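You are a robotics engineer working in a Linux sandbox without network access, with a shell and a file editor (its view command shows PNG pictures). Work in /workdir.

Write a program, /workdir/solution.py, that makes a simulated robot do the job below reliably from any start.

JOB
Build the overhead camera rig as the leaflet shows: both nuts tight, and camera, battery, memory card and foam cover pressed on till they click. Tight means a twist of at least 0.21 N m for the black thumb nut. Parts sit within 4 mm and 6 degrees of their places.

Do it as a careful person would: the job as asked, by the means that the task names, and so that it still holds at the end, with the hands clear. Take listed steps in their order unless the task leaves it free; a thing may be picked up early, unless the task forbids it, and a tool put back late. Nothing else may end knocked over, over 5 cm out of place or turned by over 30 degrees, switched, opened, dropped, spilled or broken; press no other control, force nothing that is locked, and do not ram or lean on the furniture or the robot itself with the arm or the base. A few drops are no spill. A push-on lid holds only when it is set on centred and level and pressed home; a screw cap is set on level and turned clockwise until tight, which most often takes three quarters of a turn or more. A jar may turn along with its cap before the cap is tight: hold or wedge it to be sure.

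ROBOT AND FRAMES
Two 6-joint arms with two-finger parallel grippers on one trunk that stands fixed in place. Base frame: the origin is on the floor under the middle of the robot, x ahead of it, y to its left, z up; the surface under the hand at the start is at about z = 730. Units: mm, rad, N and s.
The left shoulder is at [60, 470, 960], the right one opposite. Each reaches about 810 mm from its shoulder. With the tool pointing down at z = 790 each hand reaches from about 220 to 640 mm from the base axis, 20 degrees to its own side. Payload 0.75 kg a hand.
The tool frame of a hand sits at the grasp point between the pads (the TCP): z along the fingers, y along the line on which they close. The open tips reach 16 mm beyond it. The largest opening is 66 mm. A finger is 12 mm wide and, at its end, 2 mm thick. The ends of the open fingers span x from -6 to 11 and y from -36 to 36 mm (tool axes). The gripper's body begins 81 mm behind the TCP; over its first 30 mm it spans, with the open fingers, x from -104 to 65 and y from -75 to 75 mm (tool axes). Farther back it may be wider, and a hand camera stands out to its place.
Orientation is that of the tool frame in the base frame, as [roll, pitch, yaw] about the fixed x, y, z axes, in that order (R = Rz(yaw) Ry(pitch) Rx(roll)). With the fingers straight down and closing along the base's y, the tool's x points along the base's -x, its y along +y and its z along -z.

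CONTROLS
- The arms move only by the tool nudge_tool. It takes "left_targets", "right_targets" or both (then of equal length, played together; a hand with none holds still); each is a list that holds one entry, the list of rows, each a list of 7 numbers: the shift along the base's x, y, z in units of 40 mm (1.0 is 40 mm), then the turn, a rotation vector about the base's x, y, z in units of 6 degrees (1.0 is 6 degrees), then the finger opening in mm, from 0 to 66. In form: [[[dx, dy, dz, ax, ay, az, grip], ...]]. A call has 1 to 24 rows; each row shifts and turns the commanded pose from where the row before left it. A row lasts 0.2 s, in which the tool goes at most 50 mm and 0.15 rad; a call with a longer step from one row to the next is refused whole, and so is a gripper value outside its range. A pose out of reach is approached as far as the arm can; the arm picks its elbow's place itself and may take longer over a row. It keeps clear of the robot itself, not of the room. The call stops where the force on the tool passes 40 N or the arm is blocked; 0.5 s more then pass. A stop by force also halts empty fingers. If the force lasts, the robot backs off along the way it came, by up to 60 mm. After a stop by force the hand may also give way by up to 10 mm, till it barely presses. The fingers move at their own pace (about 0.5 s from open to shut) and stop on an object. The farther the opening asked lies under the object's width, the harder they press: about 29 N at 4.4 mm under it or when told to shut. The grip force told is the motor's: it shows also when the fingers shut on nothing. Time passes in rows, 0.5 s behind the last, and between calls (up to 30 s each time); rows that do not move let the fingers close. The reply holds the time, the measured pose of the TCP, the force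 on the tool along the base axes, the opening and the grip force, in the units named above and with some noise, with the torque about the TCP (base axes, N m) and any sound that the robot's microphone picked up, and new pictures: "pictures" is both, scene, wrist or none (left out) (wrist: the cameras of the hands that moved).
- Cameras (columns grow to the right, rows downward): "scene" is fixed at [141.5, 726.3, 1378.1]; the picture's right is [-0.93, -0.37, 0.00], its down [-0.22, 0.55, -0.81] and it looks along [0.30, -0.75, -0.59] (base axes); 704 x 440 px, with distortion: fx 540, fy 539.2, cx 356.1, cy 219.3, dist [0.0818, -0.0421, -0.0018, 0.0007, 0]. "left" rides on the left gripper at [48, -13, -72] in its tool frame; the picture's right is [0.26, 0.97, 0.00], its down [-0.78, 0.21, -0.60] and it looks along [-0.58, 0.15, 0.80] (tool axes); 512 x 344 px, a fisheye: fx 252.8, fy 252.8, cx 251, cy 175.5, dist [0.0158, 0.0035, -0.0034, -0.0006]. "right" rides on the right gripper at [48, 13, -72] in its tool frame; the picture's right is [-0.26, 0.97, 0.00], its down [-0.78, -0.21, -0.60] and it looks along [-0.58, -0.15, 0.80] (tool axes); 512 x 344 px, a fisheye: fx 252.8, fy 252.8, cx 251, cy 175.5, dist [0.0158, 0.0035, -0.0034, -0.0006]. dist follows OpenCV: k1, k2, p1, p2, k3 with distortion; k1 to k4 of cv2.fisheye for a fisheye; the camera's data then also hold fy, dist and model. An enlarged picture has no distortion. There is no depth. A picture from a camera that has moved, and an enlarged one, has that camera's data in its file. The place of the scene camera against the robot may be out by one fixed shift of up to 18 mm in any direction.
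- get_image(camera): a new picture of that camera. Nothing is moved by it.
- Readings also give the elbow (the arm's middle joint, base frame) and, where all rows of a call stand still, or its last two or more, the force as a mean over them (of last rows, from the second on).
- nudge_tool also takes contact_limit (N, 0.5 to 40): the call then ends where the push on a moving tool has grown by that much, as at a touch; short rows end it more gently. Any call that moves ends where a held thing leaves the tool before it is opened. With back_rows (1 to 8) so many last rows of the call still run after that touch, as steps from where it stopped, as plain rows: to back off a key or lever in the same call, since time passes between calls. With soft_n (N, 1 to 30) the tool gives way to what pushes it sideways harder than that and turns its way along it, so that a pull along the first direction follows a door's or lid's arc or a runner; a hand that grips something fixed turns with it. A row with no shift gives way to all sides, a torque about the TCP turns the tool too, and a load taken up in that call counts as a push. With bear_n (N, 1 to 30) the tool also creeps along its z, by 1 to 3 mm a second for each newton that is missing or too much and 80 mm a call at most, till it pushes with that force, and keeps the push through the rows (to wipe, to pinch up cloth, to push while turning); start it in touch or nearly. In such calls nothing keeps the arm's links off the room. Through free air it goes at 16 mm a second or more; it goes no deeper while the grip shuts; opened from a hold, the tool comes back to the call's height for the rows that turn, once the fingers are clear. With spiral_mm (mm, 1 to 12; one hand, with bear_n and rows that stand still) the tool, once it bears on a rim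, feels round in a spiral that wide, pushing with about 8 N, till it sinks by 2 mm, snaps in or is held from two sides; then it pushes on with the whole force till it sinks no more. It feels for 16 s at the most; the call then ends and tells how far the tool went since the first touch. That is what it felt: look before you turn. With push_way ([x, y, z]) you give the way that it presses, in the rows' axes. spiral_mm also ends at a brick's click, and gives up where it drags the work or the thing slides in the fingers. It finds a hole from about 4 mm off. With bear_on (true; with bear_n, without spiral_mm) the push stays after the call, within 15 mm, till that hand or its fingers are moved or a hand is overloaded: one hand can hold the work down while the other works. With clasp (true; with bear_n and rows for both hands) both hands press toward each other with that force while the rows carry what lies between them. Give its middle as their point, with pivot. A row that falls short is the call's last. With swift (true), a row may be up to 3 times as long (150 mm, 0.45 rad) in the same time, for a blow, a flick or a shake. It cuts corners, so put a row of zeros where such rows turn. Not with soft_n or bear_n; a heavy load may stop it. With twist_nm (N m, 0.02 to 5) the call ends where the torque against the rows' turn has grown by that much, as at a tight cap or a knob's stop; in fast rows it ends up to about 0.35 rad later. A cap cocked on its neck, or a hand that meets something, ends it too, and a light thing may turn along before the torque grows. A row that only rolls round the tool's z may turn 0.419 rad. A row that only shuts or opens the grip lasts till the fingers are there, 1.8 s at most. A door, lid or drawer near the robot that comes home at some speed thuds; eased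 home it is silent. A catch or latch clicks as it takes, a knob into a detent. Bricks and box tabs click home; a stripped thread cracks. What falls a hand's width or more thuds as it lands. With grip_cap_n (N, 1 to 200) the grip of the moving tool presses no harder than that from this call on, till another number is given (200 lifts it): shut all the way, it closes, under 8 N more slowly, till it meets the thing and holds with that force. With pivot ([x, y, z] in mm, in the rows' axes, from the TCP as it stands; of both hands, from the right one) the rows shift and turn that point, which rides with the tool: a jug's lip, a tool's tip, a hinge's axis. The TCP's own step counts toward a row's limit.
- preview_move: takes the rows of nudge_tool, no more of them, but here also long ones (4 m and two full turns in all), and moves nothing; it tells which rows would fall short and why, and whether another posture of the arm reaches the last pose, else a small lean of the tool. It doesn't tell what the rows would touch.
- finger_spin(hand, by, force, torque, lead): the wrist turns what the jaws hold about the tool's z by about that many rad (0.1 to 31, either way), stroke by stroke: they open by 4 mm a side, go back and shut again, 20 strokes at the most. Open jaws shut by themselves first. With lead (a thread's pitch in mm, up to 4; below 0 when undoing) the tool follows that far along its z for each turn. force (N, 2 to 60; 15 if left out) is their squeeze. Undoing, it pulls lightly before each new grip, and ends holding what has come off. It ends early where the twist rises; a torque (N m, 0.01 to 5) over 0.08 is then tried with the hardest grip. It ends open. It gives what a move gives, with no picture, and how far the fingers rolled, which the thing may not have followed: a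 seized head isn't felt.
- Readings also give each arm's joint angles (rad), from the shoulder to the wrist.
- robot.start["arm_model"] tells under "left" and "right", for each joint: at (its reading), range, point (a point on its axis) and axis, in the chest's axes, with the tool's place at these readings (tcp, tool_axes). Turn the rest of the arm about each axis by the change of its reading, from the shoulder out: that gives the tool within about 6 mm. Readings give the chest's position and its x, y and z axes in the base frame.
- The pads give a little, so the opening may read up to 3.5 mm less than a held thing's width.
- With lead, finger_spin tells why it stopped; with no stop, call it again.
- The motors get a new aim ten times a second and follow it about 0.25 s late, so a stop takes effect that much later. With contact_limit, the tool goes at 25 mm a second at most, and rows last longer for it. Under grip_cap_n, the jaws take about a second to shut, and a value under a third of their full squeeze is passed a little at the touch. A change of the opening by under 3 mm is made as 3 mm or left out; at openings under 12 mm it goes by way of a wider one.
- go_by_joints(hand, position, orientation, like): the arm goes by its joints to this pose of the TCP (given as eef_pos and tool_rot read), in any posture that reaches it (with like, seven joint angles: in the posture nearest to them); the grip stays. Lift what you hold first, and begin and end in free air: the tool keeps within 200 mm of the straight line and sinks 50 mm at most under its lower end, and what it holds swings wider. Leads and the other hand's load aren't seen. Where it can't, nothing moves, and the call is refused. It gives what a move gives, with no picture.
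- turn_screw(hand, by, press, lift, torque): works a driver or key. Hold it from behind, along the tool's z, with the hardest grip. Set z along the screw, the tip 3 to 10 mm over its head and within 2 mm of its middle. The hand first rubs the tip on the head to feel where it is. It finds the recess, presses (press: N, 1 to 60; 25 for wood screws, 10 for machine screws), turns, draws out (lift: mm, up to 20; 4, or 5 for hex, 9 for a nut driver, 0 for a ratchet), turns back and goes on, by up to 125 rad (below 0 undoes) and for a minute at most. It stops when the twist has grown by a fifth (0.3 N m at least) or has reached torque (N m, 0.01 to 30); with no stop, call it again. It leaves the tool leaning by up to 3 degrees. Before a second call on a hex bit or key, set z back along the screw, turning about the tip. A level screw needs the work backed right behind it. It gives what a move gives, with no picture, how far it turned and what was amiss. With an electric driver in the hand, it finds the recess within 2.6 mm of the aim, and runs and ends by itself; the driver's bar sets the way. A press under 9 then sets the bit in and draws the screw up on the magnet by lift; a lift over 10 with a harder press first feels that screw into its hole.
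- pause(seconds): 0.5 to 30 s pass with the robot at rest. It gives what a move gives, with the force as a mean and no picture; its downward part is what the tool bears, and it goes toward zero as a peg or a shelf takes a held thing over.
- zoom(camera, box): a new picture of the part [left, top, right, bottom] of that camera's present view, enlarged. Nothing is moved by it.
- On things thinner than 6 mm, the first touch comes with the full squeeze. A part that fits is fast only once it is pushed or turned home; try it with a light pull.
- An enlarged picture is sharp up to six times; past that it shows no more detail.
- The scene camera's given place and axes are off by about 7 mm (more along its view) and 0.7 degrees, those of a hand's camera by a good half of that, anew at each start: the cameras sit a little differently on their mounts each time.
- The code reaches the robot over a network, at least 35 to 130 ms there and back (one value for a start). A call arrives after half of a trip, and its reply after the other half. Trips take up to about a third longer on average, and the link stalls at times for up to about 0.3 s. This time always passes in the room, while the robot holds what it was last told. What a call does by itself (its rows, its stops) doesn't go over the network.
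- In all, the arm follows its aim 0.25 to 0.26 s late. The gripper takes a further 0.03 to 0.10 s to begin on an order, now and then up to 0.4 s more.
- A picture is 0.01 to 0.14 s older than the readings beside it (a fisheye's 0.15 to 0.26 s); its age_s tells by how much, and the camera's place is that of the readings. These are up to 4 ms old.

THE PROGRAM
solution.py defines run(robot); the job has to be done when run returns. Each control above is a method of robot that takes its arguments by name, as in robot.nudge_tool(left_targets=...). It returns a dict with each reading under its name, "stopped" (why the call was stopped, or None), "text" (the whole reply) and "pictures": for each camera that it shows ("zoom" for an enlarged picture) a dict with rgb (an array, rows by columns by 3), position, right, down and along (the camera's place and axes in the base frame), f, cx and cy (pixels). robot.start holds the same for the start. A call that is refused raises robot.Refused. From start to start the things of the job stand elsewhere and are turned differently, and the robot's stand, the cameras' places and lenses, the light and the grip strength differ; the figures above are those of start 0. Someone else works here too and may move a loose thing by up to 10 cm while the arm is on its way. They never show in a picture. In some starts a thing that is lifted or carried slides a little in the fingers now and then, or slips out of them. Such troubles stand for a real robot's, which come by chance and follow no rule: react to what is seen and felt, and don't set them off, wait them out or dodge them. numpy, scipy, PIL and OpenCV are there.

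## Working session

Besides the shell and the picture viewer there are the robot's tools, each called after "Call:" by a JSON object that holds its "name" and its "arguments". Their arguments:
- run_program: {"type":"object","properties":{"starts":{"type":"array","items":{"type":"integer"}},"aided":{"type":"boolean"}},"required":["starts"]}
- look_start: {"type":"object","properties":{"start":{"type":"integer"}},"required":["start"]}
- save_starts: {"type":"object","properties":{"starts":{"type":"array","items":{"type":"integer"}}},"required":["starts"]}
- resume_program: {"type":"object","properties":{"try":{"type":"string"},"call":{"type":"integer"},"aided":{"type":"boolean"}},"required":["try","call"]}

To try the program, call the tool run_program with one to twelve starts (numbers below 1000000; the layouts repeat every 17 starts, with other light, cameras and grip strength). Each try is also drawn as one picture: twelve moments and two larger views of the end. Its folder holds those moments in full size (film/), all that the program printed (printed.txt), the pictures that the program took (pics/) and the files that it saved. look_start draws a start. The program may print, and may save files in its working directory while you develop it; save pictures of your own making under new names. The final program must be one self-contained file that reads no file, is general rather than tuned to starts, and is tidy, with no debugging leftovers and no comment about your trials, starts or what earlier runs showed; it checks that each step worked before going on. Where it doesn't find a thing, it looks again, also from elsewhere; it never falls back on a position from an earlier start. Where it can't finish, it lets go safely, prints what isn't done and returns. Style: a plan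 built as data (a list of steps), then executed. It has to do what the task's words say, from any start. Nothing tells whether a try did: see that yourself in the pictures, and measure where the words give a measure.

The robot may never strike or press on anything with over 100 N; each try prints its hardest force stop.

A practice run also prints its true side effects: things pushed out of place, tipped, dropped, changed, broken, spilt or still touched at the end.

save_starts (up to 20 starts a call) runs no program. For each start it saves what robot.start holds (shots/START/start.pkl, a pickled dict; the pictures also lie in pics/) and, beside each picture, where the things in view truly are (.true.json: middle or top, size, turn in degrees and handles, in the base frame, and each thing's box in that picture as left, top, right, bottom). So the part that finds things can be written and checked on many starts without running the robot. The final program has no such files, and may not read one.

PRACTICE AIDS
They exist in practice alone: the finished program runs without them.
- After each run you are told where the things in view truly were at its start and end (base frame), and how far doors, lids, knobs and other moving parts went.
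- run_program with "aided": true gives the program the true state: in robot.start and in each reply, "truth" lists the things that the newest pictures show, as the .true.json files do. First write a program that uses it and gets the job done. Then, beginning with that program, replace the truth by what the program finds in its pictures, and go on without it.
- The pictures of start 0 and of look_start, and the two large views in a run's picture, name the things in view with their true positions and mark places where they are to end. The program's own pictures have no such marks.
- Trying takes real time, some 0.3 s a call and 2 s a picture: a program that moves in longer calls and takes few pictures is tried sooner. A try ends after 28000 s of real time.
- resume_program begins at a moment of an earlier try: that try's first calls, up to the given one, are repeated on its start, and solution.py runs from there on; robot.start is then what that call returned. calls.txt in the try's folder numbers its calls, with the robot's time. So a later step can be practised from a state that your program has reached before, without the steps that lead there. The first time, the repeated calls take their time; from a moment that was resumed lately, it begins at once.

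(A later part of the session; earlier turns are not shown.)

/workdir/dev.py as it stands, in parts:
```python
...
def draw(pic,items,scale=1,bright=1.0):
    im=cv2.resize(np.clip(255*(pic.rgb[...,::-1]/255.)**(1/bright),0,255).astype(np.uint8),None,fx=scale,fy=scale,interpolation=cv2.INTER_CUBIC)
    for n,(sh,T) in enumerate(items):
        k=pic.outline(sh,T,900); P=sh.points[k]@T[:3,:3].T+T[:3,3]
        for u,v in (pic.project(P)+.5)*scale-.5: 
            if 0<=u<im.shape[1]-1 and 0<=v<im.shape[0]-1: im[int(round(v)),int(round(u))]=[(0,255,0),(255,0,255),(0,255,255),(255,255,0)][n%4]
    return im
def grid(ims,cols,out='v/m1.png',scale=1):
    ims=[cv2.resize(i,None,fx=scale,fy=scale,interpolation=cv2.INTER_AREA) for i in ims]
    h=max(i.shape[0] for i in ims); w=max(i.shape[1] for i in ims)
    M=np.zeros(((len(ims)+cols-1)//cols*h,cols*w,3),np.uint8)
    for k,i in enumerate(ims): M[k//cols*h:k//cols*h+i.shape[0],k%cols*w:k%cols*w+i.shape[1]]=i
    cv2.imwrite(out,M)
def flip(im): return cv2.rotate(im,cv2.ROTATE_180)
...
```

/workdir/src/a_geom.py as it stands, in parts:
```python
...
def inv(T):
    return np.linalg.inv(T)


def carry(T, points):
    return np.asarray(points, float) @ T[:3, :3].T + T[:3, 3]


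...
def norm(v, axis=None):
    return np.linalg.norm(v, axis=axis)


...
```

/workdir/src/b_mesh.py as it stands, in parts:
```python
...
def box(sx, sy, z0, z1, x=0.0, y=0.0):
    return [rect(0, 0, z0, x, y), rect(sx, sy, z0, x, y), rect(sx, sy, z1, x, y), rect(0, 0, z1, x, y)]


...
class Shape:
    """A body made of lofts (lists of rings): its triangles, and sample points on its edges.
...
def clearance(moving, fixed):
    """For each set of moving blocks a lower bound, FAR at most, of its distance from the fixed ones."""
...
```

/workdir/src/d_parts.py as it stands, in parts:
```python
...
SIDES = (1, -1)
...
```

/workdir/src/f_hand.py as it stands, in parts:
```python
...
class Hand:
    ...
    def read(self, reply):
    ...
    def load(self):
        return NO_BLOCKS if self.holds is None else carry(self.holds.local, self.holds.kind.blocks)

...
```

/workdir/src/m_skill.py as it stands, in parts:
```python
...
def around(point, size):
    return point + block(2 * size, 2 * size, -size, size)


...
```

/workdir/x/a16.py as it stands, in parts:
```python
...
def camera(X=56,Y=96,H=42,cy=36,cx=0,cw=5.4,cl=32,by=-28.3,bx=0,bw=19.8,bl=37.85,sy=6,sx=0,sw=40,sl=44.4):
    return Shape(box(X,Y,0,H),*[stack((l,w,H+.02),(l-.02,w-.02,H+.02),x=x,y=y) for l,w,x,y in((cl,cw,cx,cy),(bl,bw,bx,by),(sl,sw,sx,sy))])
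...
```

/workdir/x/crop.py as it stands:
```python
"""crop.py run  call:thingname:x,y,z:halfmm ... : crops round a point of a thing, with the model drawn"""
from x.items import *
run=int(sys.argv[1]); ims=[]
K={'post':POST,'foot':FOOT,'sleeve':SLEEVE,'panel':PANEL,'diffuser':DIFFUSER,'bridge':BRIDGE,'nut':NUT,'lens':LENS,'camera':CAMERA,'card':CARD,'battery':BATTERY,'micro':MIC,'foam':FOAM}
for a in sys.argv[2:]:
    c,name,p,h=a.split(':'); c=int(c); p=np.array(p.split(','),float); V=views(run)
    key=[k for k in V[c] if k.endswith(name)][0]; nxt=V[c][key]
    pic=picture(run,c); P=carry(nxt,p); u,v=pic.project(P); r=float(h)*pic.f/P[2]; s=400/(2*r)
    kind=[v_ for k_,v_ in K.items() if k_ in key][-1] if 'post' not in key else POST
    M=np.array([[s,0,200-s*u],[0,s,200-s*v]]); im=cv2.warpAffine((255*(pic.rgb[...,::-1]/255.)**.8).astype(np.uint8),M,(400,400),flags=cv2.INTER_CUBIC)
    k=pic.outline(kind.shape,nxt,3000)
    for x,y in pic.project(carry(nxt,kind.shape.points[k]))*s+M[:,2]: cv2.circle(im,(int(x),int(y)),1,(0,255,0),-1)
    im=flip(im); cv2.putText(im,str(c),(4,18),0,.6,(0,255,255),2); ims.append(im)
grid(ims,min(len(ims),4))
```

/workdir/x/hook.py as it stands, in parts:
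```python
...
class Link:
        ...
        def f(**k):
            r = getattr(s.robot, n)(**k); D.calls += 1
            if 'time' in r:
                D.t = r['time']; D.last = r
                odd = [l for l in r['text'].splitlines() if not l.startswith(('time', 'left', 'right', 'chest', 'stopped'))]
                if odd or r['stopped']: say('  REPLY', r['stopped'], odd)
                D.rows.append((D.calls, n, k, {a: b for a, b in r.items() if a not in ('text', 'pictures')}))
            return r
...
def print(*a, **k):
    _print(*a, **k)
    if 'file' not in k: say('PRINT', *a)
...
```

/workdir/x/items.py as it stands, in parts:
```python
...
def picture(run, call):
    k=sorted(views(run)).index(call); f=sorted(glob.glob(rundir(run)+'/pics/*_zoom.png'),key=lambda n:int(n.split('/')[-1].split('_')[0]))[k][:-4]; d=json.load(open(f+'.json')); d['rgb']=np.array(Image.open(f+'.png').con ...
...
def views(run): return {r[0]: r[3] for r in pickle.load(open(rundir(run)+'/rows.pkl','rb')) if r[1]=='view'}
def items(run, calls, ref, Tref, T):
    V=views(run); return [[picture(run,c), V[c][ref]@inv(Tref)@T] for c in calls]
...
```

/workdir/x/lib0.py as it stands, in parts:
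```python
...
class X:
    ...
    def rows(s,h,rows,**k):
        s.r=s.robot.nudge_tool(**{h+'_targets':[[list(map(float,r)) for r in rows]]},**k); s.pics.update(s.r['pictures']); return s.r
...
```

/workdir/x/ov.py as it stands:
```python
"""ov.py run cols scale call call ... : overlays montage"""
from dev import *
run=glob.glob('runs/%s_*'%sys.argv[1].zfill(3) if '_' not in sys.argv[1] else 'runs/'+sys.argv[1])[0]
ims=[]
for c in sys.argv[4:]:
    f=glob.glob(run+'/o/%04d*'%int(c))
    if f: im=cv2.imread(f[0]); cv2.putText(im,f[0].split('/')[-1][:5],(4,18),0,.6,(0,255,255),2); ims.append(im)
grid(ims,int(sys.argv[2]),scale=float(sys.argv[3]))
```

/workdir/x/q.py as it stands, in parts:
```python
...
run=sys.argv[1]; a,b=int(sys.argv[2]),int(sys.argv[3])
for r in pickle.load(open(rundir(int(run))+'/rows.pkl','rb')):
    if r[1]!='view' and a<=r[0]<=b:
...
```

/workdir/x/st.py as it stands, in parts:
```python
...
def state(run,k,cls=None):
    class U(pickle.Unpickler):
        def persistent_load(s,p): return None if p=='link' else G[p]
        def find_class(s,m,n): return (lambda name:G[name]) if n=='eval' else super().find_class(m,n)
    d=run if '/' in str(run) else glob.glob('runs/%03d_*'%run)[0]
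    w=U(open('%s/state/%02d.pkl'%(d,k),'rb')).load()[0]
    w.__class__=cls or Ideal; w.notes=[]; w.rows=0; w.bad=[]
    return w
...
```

Call:
{"name": "run_program", "arguments": {"starts": [3]}}

```text
start 3: the program ran to its end; ended at 527 s after 461 calls; force stops 0; side effects: og bridge is still touched; picture: runs/029_start3/film.png
truly, at the start (base frame, mm): rig foot middle [518.0, -70.0, 769.0], turned -90.0 degrees; rig post middle [588.0, 260.0, 854.0], turned -90.0 degrees; spacer sleeve middle [284.0, -42.0, 760.0], turned 157.0 degrees; light panel middle [482.0, 164.0, 767.0], turned 142.0 degrees; diffuser middle [363.0, 281.0, 778.0], turned -90.0 degrees; rig post middle [588.0, 180.0, 854.0], turned -90.0 degrees; spacer sleeve middle [290.0, -98.0, 760.0], turned 158.0 degrees; light panel middle [487.0, 282.0, 767.0], turned -76.0 degrees; diffuser middle [363.0, 231.0, 778.0], turned -90.0 degrees; camera bridge middle [368.0, -70.0, 769.0], turned -90.0 degrees; camera lens middle [482.0, -305.0, 773.0], turned -90.0 degrees; microphone middle [588.0, -310.0, 784.0], turned -90.0 degrees; black thumb nut middle [297.0, -174.0, 750.0], turned 136.0 degrees; black thumb nut middle [296.0, -320.0, 750.0], turned 163.0 degrees; film camera middle [480.0, -451.0, 763.0], turned 111.0 degrees; camera battery middle [588.0, -410.0, 771.0], turned -90.0 degrees
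truly, at the end (base frame, mm): rig foot middle [518.0, -70.0, 769.0], turned -90.0 degrees; rig post middle [519.0, 80.0, 859.0], turned -90.0 degrees; spacer sleeve middle [519.0, 80.0, 815.0], turned -179.0 degrees; light panel middle [518.0, -204.0, 858.0], turned 89.0 degrees; diffuser middle [519.0, 39.0, 869.0], turned -90.0 degrees; rig post middle [518.0, -220.0, 859.0], turned 179.0 degrees; spacer sleeve middle [518.0, -220.0, 815.0], turned -91.0 degrees; light panel middle [519.0, 64.0, 858.0], turned -90.0 degrees; diffuser middle [518.0, -179.0, 868.0], turned -91.0 degrees; camera bridge middle [508.0, -66.0, 967.0], turned -84.0 degrees; camera lens middle [482.0, -305.0, 773.0], turned -90.0 degrees; black thumb nut middle [297.0, -174.0, 750.0], turned 136.0 degrees; black thumb nut middle [296.0, -320.0, 750.0], turned 163.0 degrees; film camera middle [480.0, -451.0, 763.0], turned 111.0 degrees; camera battery middle [588.0, -410.0, 771.0], turned -90.0 degrees; memory card middle [588.0, -360.0, 767.0], turned -90.0 degrees
trouble: the bridge does not show in the fingers
trouble: the bridge does not show in the fingers
trouble: the bridge does not show in the fingers
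trouble: the bridge does not show in the fingers
trouble: the bridge does not show in the fingers
trouble: the bridge does not show in the fingers
Traceback (most recent call last):
  File "solution.py", line 2129, in run
    carry_out(rig, *([rig.survey], [rig.draw_foot])[k] if k < 0 else (rig.mount, PLAN[k]))
    ~~~~~~~~~^^^^^^^^^^^^^^^^^^^^^^^^^^^^^^^^^^^^^^^^^^^^^^^^^^^^^^^^^^^^^^^^^^^^^^^^^^^^^
  File "solution.py", line 2009, in carry_out
    raise Lost('gave up after repeated trouble')
<run_path>.Lost: gave up after repeated trouble
```

```bash
cd /workdir && L=runs/029_start3/log.txt; grep -E "STEP|slid|placed|PRINT|pick|insert|set_down|hand_over|REPLY|lead15|!" $L | grep -v judge | sed -n '3,200p' | cut -c1-170 | awk '/STEP 10/{f=1} !f' ; awk '/STEP 10/{f=1} f' $L | head -40 | cut -c1-200
```

```text
  53.6 #39 STEP 2 left post cpu 13
  53.6 #39   pick post at [588.6 258.8 749. ]: left tilt 75 at [  0.   0. 120.] w20 cost 0.2
  65.2 #47   insert left tilt 76 at [  2.3  -0.3 118.8] w20 cost 0.2
  78.3 #60    slide from 46.9 error [0.47 0.19]
  83.5 #63     lead15 z 910.1 err [ 2.1 -0.7  6.6 -0.5 -1.1 -0. ] F [ 2.5 -2.8  0.4] M [-0.09 -0.13  0.07]
  83.5 #63    slid False to 46.2 error [4.66 1.18]
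  87.7 #74    slide from 49.9 error [0.57 0.25]
  97.5 #82     lead15 z 868.2 err [ 1.6  1.5  2.6  0.6 -0.8  0.2] F [ 3.1 -1.5 -0.3] M [ 0.09 -0.09  0.03]
  98.3 #83    slid True to 0.3 error [4.18 0.98]
 101.1 #87   placed: off [-0.3  0.1  1.2 -0.1  0.1  0.5]
 101.1 #87 STEP 3 right post cpu 15
 101.1 #87   pick post at [588.8 178.9 747.5]: left tilt -68 at [  0.   0. 170.] w20 cost 0.7
 116.4 #96   hand_over post at [588.6 177.2 778.2]: left tilt -67 at [  0.7   1.  170.8] w20 cost 0.1 -> right tilt 90 at [  0.   0. 120.] w20 cost 0.9
 132.9 #108   insert right tilt 91 at [ -0.8  -0.2 119.2] w20 cost 0.1
 147.8 #122    slide from 48.1 error [0.85 0.24]
 154.2 #126     lead15 z 907.3 err [ 2.2  0.2  6.3  0.4 -1.1 -0.3] F [1.3 0.  2.2] M [-0.02 -0.04 -0.08]
 154.2 #126    slid False to 42.7 error [4.64 1.22]
 158.6 #137    slide from 48.5 error [0.85 0.17]
 164.6 #141     lead15 z 906.6 err [ 1.4 -0.5  6.9  0.4 -0.9 -0.3] F [-0.8 -1.3  2.5] M [-0.03  0.03  0.04]
 164.6 #141    slid False to 43.0 error [3.27 1.04]
 167.9 #151    slide from 49.8 error [0.87 0.23]
 174.5 #158    slid True to 0.8 error [2.79 0.62]
 177.3 #161     look r right post 0.85 (1.2,0.2); !foot 0.43 (5.1,1.0)
 177.3 #162   placed: off [ 0.  -0.3  0.5  0.2 -0.   0.8]
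 177.3 #162 STEP 4 left sleeve cpu 20
 177.3 #162   pick sleeve at [282.4 -40.1 741.6]: left tilt 0 at [ 0.  0. 25.] w30 cost 0.7
 188.2 #170   set_down sleeve at [282.1 -40.4 762.4]: left tilt 0 at [ 1.4  0.3 24.7] w30 cost 0.3
 200.6 #178   pick sleeve at [345.  183.3 741.8]: left tilt 53 at [ 0.  0. 25.] w30 cost 0.6
 209.9 #187   insert left tilt 53 at [-0.6  0.3 24.2] w30 cost 1.0
 225.9 #200    slide from 171.7 error [0.89 0.37]
 240.9 #212     lead15 z 839.1 err [ 1.   0.1  2.8 -0.1 -0.4 -0.1] F [ 2.7 -2.4 -2. ] M [-0.02 -0.05 -0.03]
 241.8 #213    slid True to 7.8 error [0.84 0.59]
 244.6 #217   placed: off [ 0.   0.1 -0.7  0.2 -0.5 -0. ]
 244.6 #217 STEP 5 right sleeve cpu 23
 244.6 #217   pick sleeve at [287.2 -96.4 741.6]: right tilt -15 at [ 0.  0. 25.] w30 cost 0.4
 255.4 #225   set_down sleeve at [288.3 -98.1 764.6]: right tilt -15 at [-0.3  0.4 23.7] w30 cost 0.3
 264.4 #232   pick sleeve at [ 363.4 -320.6  741.8]: right tilt 53 at [ 0.  0. 25.] w30 cost 0.5
 274.3 #240   insert right tilt 52 at [-0.2 -0.4 23.9] w30 cost 1.2
 291.4 #253    slide from 172.8 error [1.13 0.38]
 304.0 #265    slid True to 6.5 error [1.42 0.26]
 306.8 #269   placed: off [-0.1 -0.5 -1.6  0.5 -0.3  1.3]
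 306.8 #269 STEP 6 left light panel cpu 25
 306.8 #269   pick light panel at [485.3 296.3 742.5]: left tilt 38 at [-3.  0. 38.] w30 cost 1.0
 318.2 #277   insert left tilt 37 at [-1.8 -0.3 37.4] w30 cost 0.4
 331.4 #289    slide from 135.6 error [0.98 0.27]
 341.9 #299    slid True to 6.5 error [1.   0.48]
 344.7 #303   placed: off [-0.3  0.  -0.8  0.3  0.2 -0.1]
 344.7 #303 STEP 7 right light panel cpu 26
 344.7 #303   pick light panel at [495.1 153.2 741.8]: left tilt 23 at [26.  0. 38.] w58 cost 1.1
 355.2 #313   set_down light panel at [493.1 153.1 765.3]: left tilt 23 at [25.1  0.3 38.6] w58 cost 0.2
 364.0 #320   pick light panel at [380.4 132.9 742.1]: right tilt 38 at [-3.  0. 38.] w30 cost 0.9
 379.4 #331   insert right tilt 38 at [-1.6 -0.2 38.4] w30 cost 0.3
 396.4 #343    slide from 139.1 error [1.35 0.18]
 407.7 #354    slid True to 4.2 error [0.5  0.27]
 410.5 #358   placed: off [ 0.1 -0.2 -0.6 -0.5  0.1  0. ]
 410.5 #358 STEP 8 left diffuser cpu 28
 410.5 #358   pick diffuser at [364.2 280.9 746.5]: left tilt 53 at [ 0. 14. 58.] w4 cost 0.7
 426.4 #367   insert left tilt 52 at [-0.3 13.3 56.5] w4 cost 1.0
 440.9 #380    slide from 50.8 error [0.38 0.22]
 446.2 #386    slid True to 12.7 error [1.5  0.22]
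 449.0 #390   placed: off [ 0.2 -0.2  0.7  0.5  1.3 -0.2]
 449.0 #390 STEP 9 right diffuser cpu 29
 449.0 #390   pick diffuser at [363.7 231.2 746.1]: left tilt 38 at [ 0. 14. 45.] w4 cost 0.9
 464.5 #399   hand_over diffuser at [362.9 231.4 783.4]: left tilt 38 at [  0.4 -13.8  44.2] w4 cost 0.2 -> right tilt 68 at [ 0. 14. 58.] w4 cost 3.2
 480.8 #411   insert right tilt 68 at [-0.3 13.6 57.8] w4 cost 0.4
 490.2 #423    slide from 49.8 error [0.39 0.17]
 495.3 #429    slid True to 11.0 error [0.97 0.25]
 498.1 #433     look l !right diffuser 0.31 (2.6,0.4); right light panel 0.48 (1.9,0.2)
 498.1 #433   placed: off [-1.5  0.1  5.3 -1.5 -2.2 -2.1]
 498.1 #433 STEP 10 bridge cpu 32
 498.1 #433   pick bridge at [365.7 -70.  755.9]: right tilt -23 at [  0. -56.   4.] w36 cost 1.6
 503.7 #435     look r bridge 0.78 (0.7,0.1)
 504.6 #436     glide r err [-0.1 -0.3  0.1  0.2 -0.2  0. ] F [-0.6 -0.3  1.6]
 504.6 #437     look r !bridge 0.77 (3.1,0.6)
 504.6 #438     look r bridge 0.79 (1.1,0.3)
 506.1 #439     glide r err [ 0.1  0.2  0.1  0.1  0.1 -0. ] F [-1.3  0.   1.7]
 507.6 #440     shut 35.5 (w 36) force 32.9
 509.0 #441     glide r err [-0.4 -1.5 -4.5 -0.5  0.2 -0.2] F [ 1.9  0.9 -5.6]
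 509.0 #442     look r bridge 0.78 (4.3,6.0)
 509.0 #442   insert right tilt -29 at [ -0.2 -55.3   2.5] w36 cost 0.2
 518.2 #445     look r !bridge 0.26 (2.7,0.8)
 518.2 #446     look r !bridge 0.29 (4.1,3.6)
 518.2 #446 PRINT trouble: the bridge does not show in the fingers
 518.2 #446   insert right tilt -29 at [ -0.2 -55.3   2.5] w36 cost 0.2
 519.9 #448     look r !bridge 0.30 (4.9,3.1)
 519.9 #449     look r !bridge 0.28 (3.2,4.0)
 519.9 #449 PRINT trouble: the bridge does not show in the fingers
 519.9 #449   insert right tilt -29 at [ -0.2 -55.3   2.5] w36 cost 0.2
 521.6 #451     look r !bridge 0.29 (8.3,6.8)
 521.6 #452     look r !bridge 0.28 (7.4,5.9)
 521.6 #452 PRINT trouble: the bridge does not show in the fingers
 521.6 #452   insert right tilt -29 at [ -0.2 -55.3   2.5] w36 cost 0.2
 523.3 #454     look r !bridge 0.27 (3.5,3.9)
 523.3 #455     look r !bridge 0.27 (5.6,7.4)
 523.3 #455 PRINT trouble: the bridge does not show in the fingers
 523.3 #455   insert right tilt -29 at [ -0.2 -55.3   2.5] w36 cost 0.2
 525.0 #457     look r !bridge 0.29 (6.4,4.6)
 525.0 #458     look r !bridge 0.28 (5.9,5.3)
 525.0 #458 PRINT trouble: the bridge does not show in the fingers
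 525.0 #458   insert right tilt -29 at [ -0.2 -55.3   2.5] w36 cost 0.2
 526.8 #460     look r !bridge 0.26 (4.6,8.4)
 526.8 #461     look r !bridge 0.26 (7.6,7.1)
 526.8 #461 PRINT trouble: the bridge does not show in the fingers
 526.8 #461 Traceback (most recent call last):
  File "solution.py", line 2129, in run
    carry_out(rig, *([rig.survey], [rig.draw_foot])[k] if k < 0 else (rig.mount, PLAN[k]))
    ~~~~~~~~~^^^^^^^^^^^^^^^^^^^^^^^^^^^^^^^^^^^^^^^^^^^^^^^^^^^^^^^^^^^^^^^^^^^^^^^^^^^^^
  File "solution.py", line 2009, in carry_out
    raise Lost('gave up after repeated trouble')
```

```bash
cd /workdir && L=runs/029_start3/log.txt; awk '/#47   insert/{f=1} /#87 STEP/{f=0} f' $L | cut -c1-150;  awk '/#122    slide/{f=1} /#162 STEP/{f=0} f' $L | grep -v look | cut -c1-150; ./py x/ov.py 29 3 0.8 437 442 445 460 432 433
```

```text
  65.2 #47   insert left tilt 76 at [  2.3  -0.3 118.8] w20 cost 0.2
  69.5 #49     look l post 0.88 (0.6,0.2)
  74.0 #51     look l post 0.88 (0.2,0.1)
  74.0 #52     look r post 0.81 (2.9,0.8); foot 0.88 (1.6,0.1)
  74.0 #52    watch h 11.3 error [1.75 1.19]
  75.2 #53     glide l err [-0.1 -0.1 -0.8 -0.1  0.3 -0.3] F [-1.5  2.4 -0.6]
  75.2 #54     look l post 0.90 (0.2,0.1)
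  75.2 #55     look r post 0.81 (0.2,0.2); foot 0.88 (0.2,0.0)
  75.2 #55    watch h 6.1 error [1.08 0.74]
  76.3 #56     glide l err [-0.2 -0.8  0.2 -0.   0.1 -0. ] F [-1.6  3.8 -0.6]
  76.3 #57     look l post 0.89 (0.1,0.1)
  76.3 #58     look r post 0.82 (0.1,0.1); foot 0.89 (0.1,0.0)
  76.3 #58    watch h 4.5 error [1.35 0.3 ]
  77.5 #59     glide l err [-0.4  0.5 -0.8  0.   0.4  0.3] F [-1.1  0.4 -0.3]
  78.3 #60     glide l err [-0.2  0.1 -1.1 -0.   0.1  0.1] F [-0.9  1.   0.9]
  78.3 #60    slide from 46.9 error [0.47 0.19]
  79.1 #61     lead1 z 913.8 err [ 0.7 -0.3  3.5 -0.  -0.3 -0. ] F [-1.8  1.9  2.6] M [ 0.05  0.18 -0.09]
  79.9 #62     lead1 z 910.3 err [ 1.1 -0.9  6.8  0.1 -0.7 -0.3] F [-2.1  1.   4.1] M [ 0.09  0.14 -0.05]
  83.5 #63     lead15 z 910.1 err [ 2.1 -0.7  6.6 -0.5 -1.1 -0. ] F [ 2.5 -2.8  0.4] M [-0.09 -0.13  0.07]
  83.5 #63    slid False to 46.2 error [4.66 1.18]
  84.2 #64     glide l err [ 0.8 -0.1 -2.3  0.4  0.  -0.2] F [ 2.5 -2.6 -4.4]
  84.2 #65     look l post 0.88 (2.6,1.4)
  84.2 #66     look l post 0.87 (0.2,0.1)
  84.2 #67     look r post 0.85 (1.7,0.5); foot 0.88 (0.3,0.0)
  84.2 #67    watch h 8.3 error [2.72 1.92]
  85.5 #68     glide l err [-0.1 -0.3  2.8 -0.6 -0.1 -0.2] F [-2.   2.5 -0.1]
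  85.5 #69     look l post 0.86 (0.2,0.2)
  85.5 #70     look r post 0.83 (0.5,0.1); foot 0.89 (0.1,0.0)
  85.5 #70    watch h 9.2 error [1.98 0.63]
  86.6 #71     glide l err [-0.1 -0.   0.5 -0.3  0.1 -0.1] F [-1.7  2.9  0.9]
  86.6 #72     look l post 0.86 (0.1,0.1)
  86.6 #73     look r post 0.84 (0.2,0.1); foot 0.89 (0.1,0.0)
  86.6 #73    watch h 5.1 error [1.13 0.36]
  87.7 #74     glide l err [-0.  -0.1  1.4 -0.2  0.2 -0. ] F [-2.3  2.1 -0.4]
  87.7 #74    slide from 49.9 error [0.57 0.25]
  88.5 #75     lead1 z 917.0 err [ 0.4 -0.2  0.6 -0.3 -0.1  0. ] F [-0.7  0.9 -0.2] M [-0.04  0.04 -0.08]
  89.3 #76     lead1 z 913.5 err [ 0.1  1.1  0.9  0.2 -0.2  0.2] F [-1.   1.3  0.3] M [-0.03  0.11 -0.05]
  90.1 #77     lead1 z 910.0 err [ 0.5  1.   3.4  0.5 -0.5  0.2] F [-1.3  2.5  2.3] M [ 0.1   0.2  -0.06]
  90.9 #78     lead1 z 906.5 err [ 0.6  1.6  0.6  0.4 -0.3  0.3] F [-1.2  1.7  0. ] M [-0.01  0.05  0.06]
  91.7 #79     lead1 z 903.0 err [ 1.1  1.8  0.8  0.3 -0.3  0.3] F [-1.9  0.7  0.6] M [ 0.04  0.14 -0.03]
  92.9 #80     lead1 z 883.0 err [ 1.4  1.6  0.2  0.4 -0.1  0.3] F [-3.1  3.2  0.6] M [ 0.07  0.14 -0.05]
  93.9 #81     lead1 z 867.6 err [ 2.1  0.9  7.6  0.7 -1.   0.2] F [-6.7  5.   7. ] M [0.16 0.17 0.01]
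  97.5 #82     lead15 z 868.2 err [ 1.6  1.5  2.6  0.6 -0.8  0.2] F [ 3.1 -1.5 -0.3] M [ 0.09 -0.09  0.03]
  98.3 #83     lead1 z 867.6 err [ 1.7  1.6  3.3  0.5 -0.8  0.3] F [-0.8  2.4  4.2] M [ 0.03 -0.01 -0.03]
  98.3 #83    slid True to 0.3 error [4.18 0.98]
 101.1 #85     glide l err [-0.3 -1.5 -0.5  0.1 -0.3 -0.2] F [ 1.7 -2.5 -1.7]
 101.1 #86     look l left post 0.87 (3.9,1.1); foot 0.86 (1.7,0.3)
 101.1 #87     look r left post 0.88 (2.1,0.7); foot 0.87 (1.4,0.1)
 101.1 #87   placed: off [-0.3  0.1  1.2 -0.1  0.1  0.5]
 147.8 #122    slide from 48.1 error [0.85 0.24]
 148.6 #123     lead1 z 915.5 err [-0.2  0.2 -0.1  0.2 -0.1 -0. ] F [0.7 0.  0.1] M [-0.04  0.02 -0.04]
 149.6 #124     lead1 z 912.0 err [ 0.5  0.9  2.6 -0.1 -0.6 -0. ] F [-2.4 -1.9  4.1] M [-0.09  0.15 -0.09]
 150.4 #125     lead1 z 908.5 err [ 1.6  1.5  5.8 -0.1 -1.1  0.1] F [-1.8 -1.4  6.3] M [-0.13  0.14 -0.03]
 154.2 #126     lead15 z 907.3 err [ 2.2  0.2  6.3  0.4 -1.1 -0.3] F [1.3 0.  2.2] M [-0.02 -0.04 -0.08]
 154.2 #126    slid False to 42.7 error [4.64 1.22]
 155.1 #127     glide r err [-0.1  0.8 -1.9 -0.1 -0.5  0. ] F [ 1.7  1.6 -3.2]
 155.1 #130    watch h 9.9 error [3.37 1.11]
 156.4 #131     glide r err [-0.5  0.4 -0.8  0.1  0.3 -0. ] F [-1.1 -1.2  0.8]
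 156.4 #133    watch h 5.5 error [2.05 0.36]
 157.5 #134     glide r err [-0.   0.9 -0.8  0.   0.2  0. ] F [-1.3 -1.8  0.1]
 157.5 #136    watch h 3.9 error [2.   0.35]
 158.6 #137     glide r err [ 0.1  0.7 -0.   0.  -0.1  0.2] F [-0.2 -0.1  0.7]
 158.6 #137    slide from 48.5 error [0.85 0.17]
 159.4 #138     lead1 z 915.5 err [-0.1  0.3  0.4  0.2 -0.   0.1] F [-2.7 -1.   0.4] M [0.01 0.11 0.  ]
 160.2 #139     lead1 z 912.0 err [ 0.9  0.1  1.8  0.1 -0.2 -0.1] F [-1.9 -1.2  1.7] M [-0.04  0.22  0.  ]
 161.0 #140     lead1 z 908.5 err [ 1.4  0.5  5.1  0.  -0.6 -0.1] F [-1.8 -1.5  4.7] M [-0.06  0.19 -0.06]
 164.6 #141     lead15 z 906.6 err [ 1.4 -0.5  6.9  0.4 -0.9 -0.3] F [-0.8 -1.3  2.5] M [-0.03  0.03  0.04]
 164.6 #141    slid False to 43.0 error [3.27 1.04]
 165.6 #142     glide r err [ 0.1  0.  -0.2 -0.1 -0.2 -0.2] F [ 2.4  2.5 -3.8]
 165.6 #145    watch h 11.4 error [2.59 0.85]
 166.8 #146     glide r err [ 0.6  0.2  1.3  0.   0.4 -0. ] F [-0.7 -0.8 -0.1]
 166.8 #148    watch h 7.6 error [1.19 0.41]
 167.9 #149     glide r err [ 0.8 -0.9  0.3  0.1 -0.1 -0.1] F [-1.3 -1.3  0.4]
 167.9 #151    watch h 4.8 error [0.87 0.23]
 167.9 #151    slide from 49.8 error [0.87 0.23]
 169.0 #152     lead1 z 915.9 err [ 0.3  0.4 -0.3  0.1 -0.2  0.4] F [-0.4 -1.8  0.4] M [-0.01  0.11  0.08]
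 169.9 #153     lead1 z 912.4 err [ 0.8  0.   0.1 -0.  -0.3  0.2] F [-2.4 -2.1  1.7] M [-0.08  0.21  0.  ]
 170.7 #154     lead1 z 908.9 err [ 1.8  0.1  3.1  0.1 -0.7 -0. ] F [-1.6 -0.9  3.2] M [-0.01  0.16 -0.11]
 171.5 #155     lead1 z 905.4 err [ 1.5 -0.3  1.5  0.2 -0.5 -0. ] F [-0.7 -1.7  1. ] M [ 0.01 -0.03  0.  ]
 172.3 #156     lead1 z 901.9 err [ 1.4 -0.5  1.1  0.3 -0.3 -0.1] F [-1.  -0.4 -0.9] M [ 0.02 -0.02 -0.03]
 173.5 #157     lead1 z 881.9 err [ 1.4 -0.7  1.3  0.2 -0.4 -0.1] F [-1.8 -0.9  2.4] M [-0.08  0.05 -0.08]
 174.5 #158     lead1 z 866.6 err [ 1.7 -0.3  3.8  0.2 -0.5 -0.2] F [-3.5 -2.1  3.9] M [-0.07  0.19 -0.07]
 174.5 #158    slid True to 0.8 error [2.79 0.62]
 177.3 #160     glide r err [ 0.5  2.  -0.1 -0.1 -0.2  0.3] F [ 1.4  1.5 -2.3]
 177.3 #162   placed: off [ 0.  -0.3  0.5  0.2 -0.   0.8]
```

View /workdir/v/m1.png

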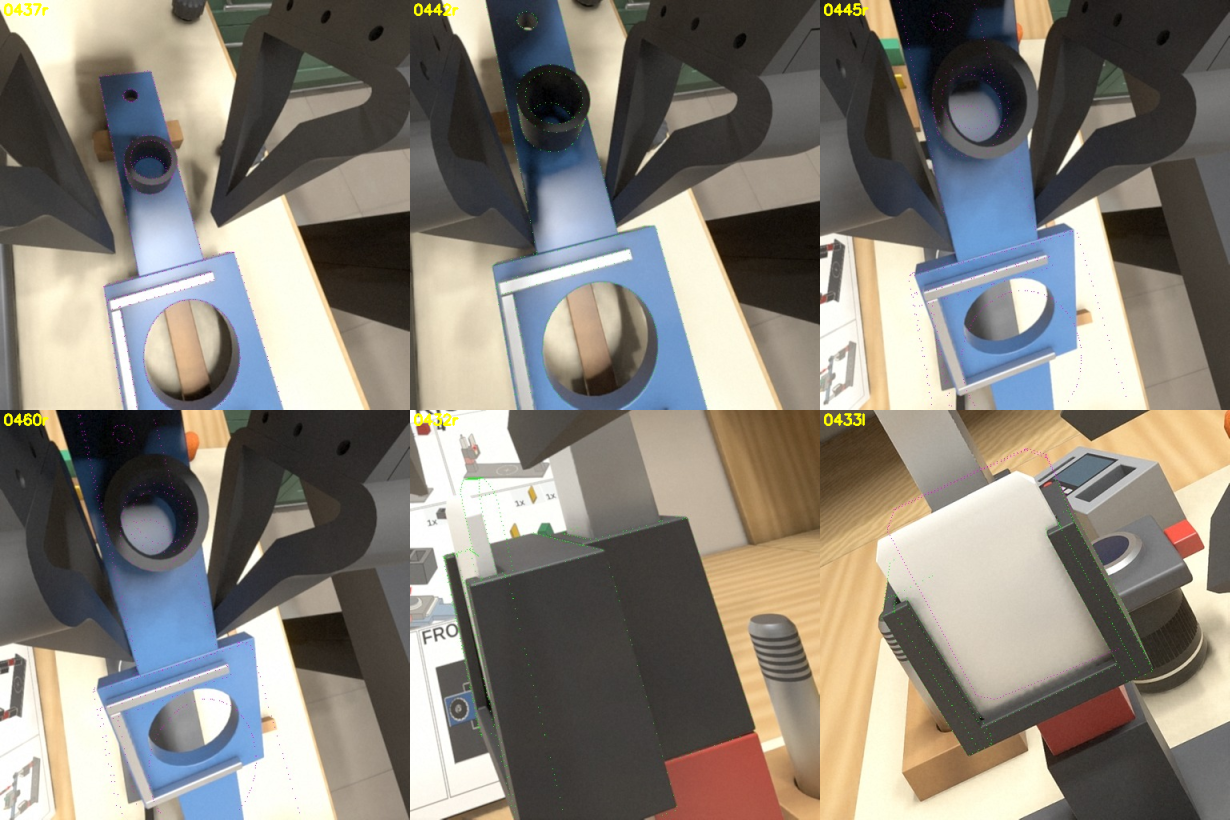

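```bash
cd /workdir && ./py x/crop.py 29 58:post13:0,0,0:22 67:post13:0,0,0:22 73:post13:0,0,0:22 120:post14:0,0,0:22 130:post14:0,0,0:22 136:post14:0,0,0:22 151:post14:0,0,0:22 150:post14:0,0,0:22
```

```text
(no output)
```

View /workdir/v/m1.png

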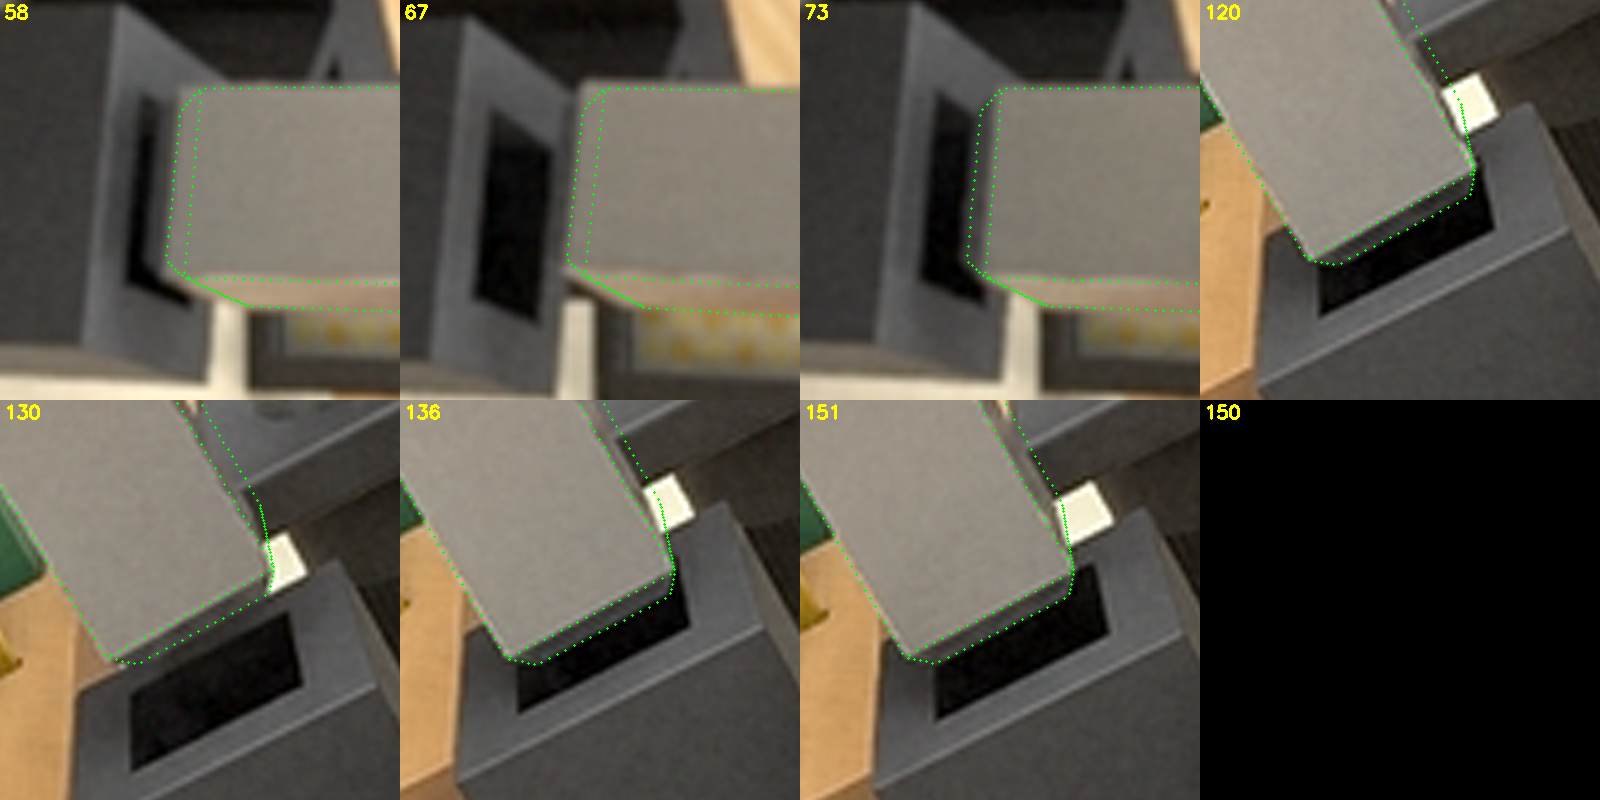

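```bash
cd /workdir && cat > x/held.py <<'EOF'
exec(open('x/st.py').read())
import re
run=int(sys.argv[1]); d=glob.glob('runs/%03d_*'%run)[0]
last=max(int(f[-6:-4]) for f in glob.glob(d+'/state/*.pkl')); w=state(run,last)
V={r[0]:r for r in pickle.load(open(d+'/rows.pkl','rb')) if r[1]=='view'}
log=open(d+'/log.txt').read(); hand=None
for m in re.finditer(r'#(\d+) +(insert (\w+)|slide from)',log):
    if m[3]: hand=w.left if m[3]=='left' else w.right; continue
    c=max(k for k in V if k<=int(m[1]) and V[k][2]==hand.side)
    P={n:hand.camera.local@T for n,T in V[c][3].items()}
    n=min(P,key=lambda n:norm(clearance(np.array([around(np.zeros(3),1)])[None],carry(P[n],[t for t in w.things][list(P).index(n)].kind.blocks)).clip(0))+(99 if 'board' in n else 0))
    L=inv(P[n]); y=L[:3,1]; i=np.argmax(np.abs(y)); e=np.zeros(3); e[i]=np.sign(y[i]); r=np.degrees(np.cross(y,e))
    print(m[1],hand.side,n,'face off (thing axes)',r.round(1),'tcp',L[:3,3].round(1))
EOF
./py x/held.py 29
```

```text
60 left post13 face off (thing axes) [ 0.2 -0.   0.7] tcp [  1.8  -0.4 117.9]
74 left post13 face off (thing axes) [ 0.1 -0.   0.2] tcp [  1.5  -0.5 117.7]
122 right post14 face off (thing axes) [ 0.   0.1 -4.6] tcp [ -0.9  -0.3 118.4]
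137 right post14 face off (thing axes) [-0.  -0.3 -4.7] tcp [ -0.4  -0.1 118. ]
151 right post14 face off (thing axes) [-0.  -0.2 -4.1] tcp [ -0.3  -0.3 117.3]
200 left sleeve8 face off (thing axes) [-0.1 -0.  -0.7] tcp [-0.4  0.3 24.5]
253 right sleeve7 face off (thing axes) [ 0.  -0.1 -0.1] tcp [-0.2 -0.5 25.2]
289 left light panel5 face off (thing axes) [ 0.2 -0.   0.1] tcp [-2.7 -0.4 37.7]
343 right light panel4 face off (thing axes) [ 0.1 -0.   0.5] tcp [-1.7 -0.1 38.7]
380 left diffuser16 face off (thing axes) [ 0.  -0.2 -0. ] tcp [-0.3 14.  56.6]
423 right diffuser17 face off (thing axes) [-0.   0.2  0.2] tcp [-0.1 14.2 58. ]
```

```bash
cd /workdir && ls runs/029_start3/film | tail -4; ./py - <<'EOF'
from x.items import *
V=views(29); ims=[]
for c in (435,442,445,460):
    pic=picture(29,c); B=V[435]['bridge1'] if c==435 else V[c]['board0']@inv(V[435]['board0'])@V[435]['bridge1']
    S=Shape(box(14,100,-14,0),*[box(56,16,-14,0,y=s*118) for s in SIDES])
    ims.append(flip(draw(pic,[(S,B)],bright=1.2)))
im=cv2.imread(sorted(glob.glob('runs/029_start3/film/*'))[-1]); print(im.shape)
ims=ims[:2]+[cv2.resize(im[120:400,230:510],(512,512),interpolation=cv2.INTER_CUBIC)]
grid(ims,3)
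EOF
```

```text
08_280s.png
09_348s.png
10_439s.png
11_527s.png
(400, 640, 3)
```

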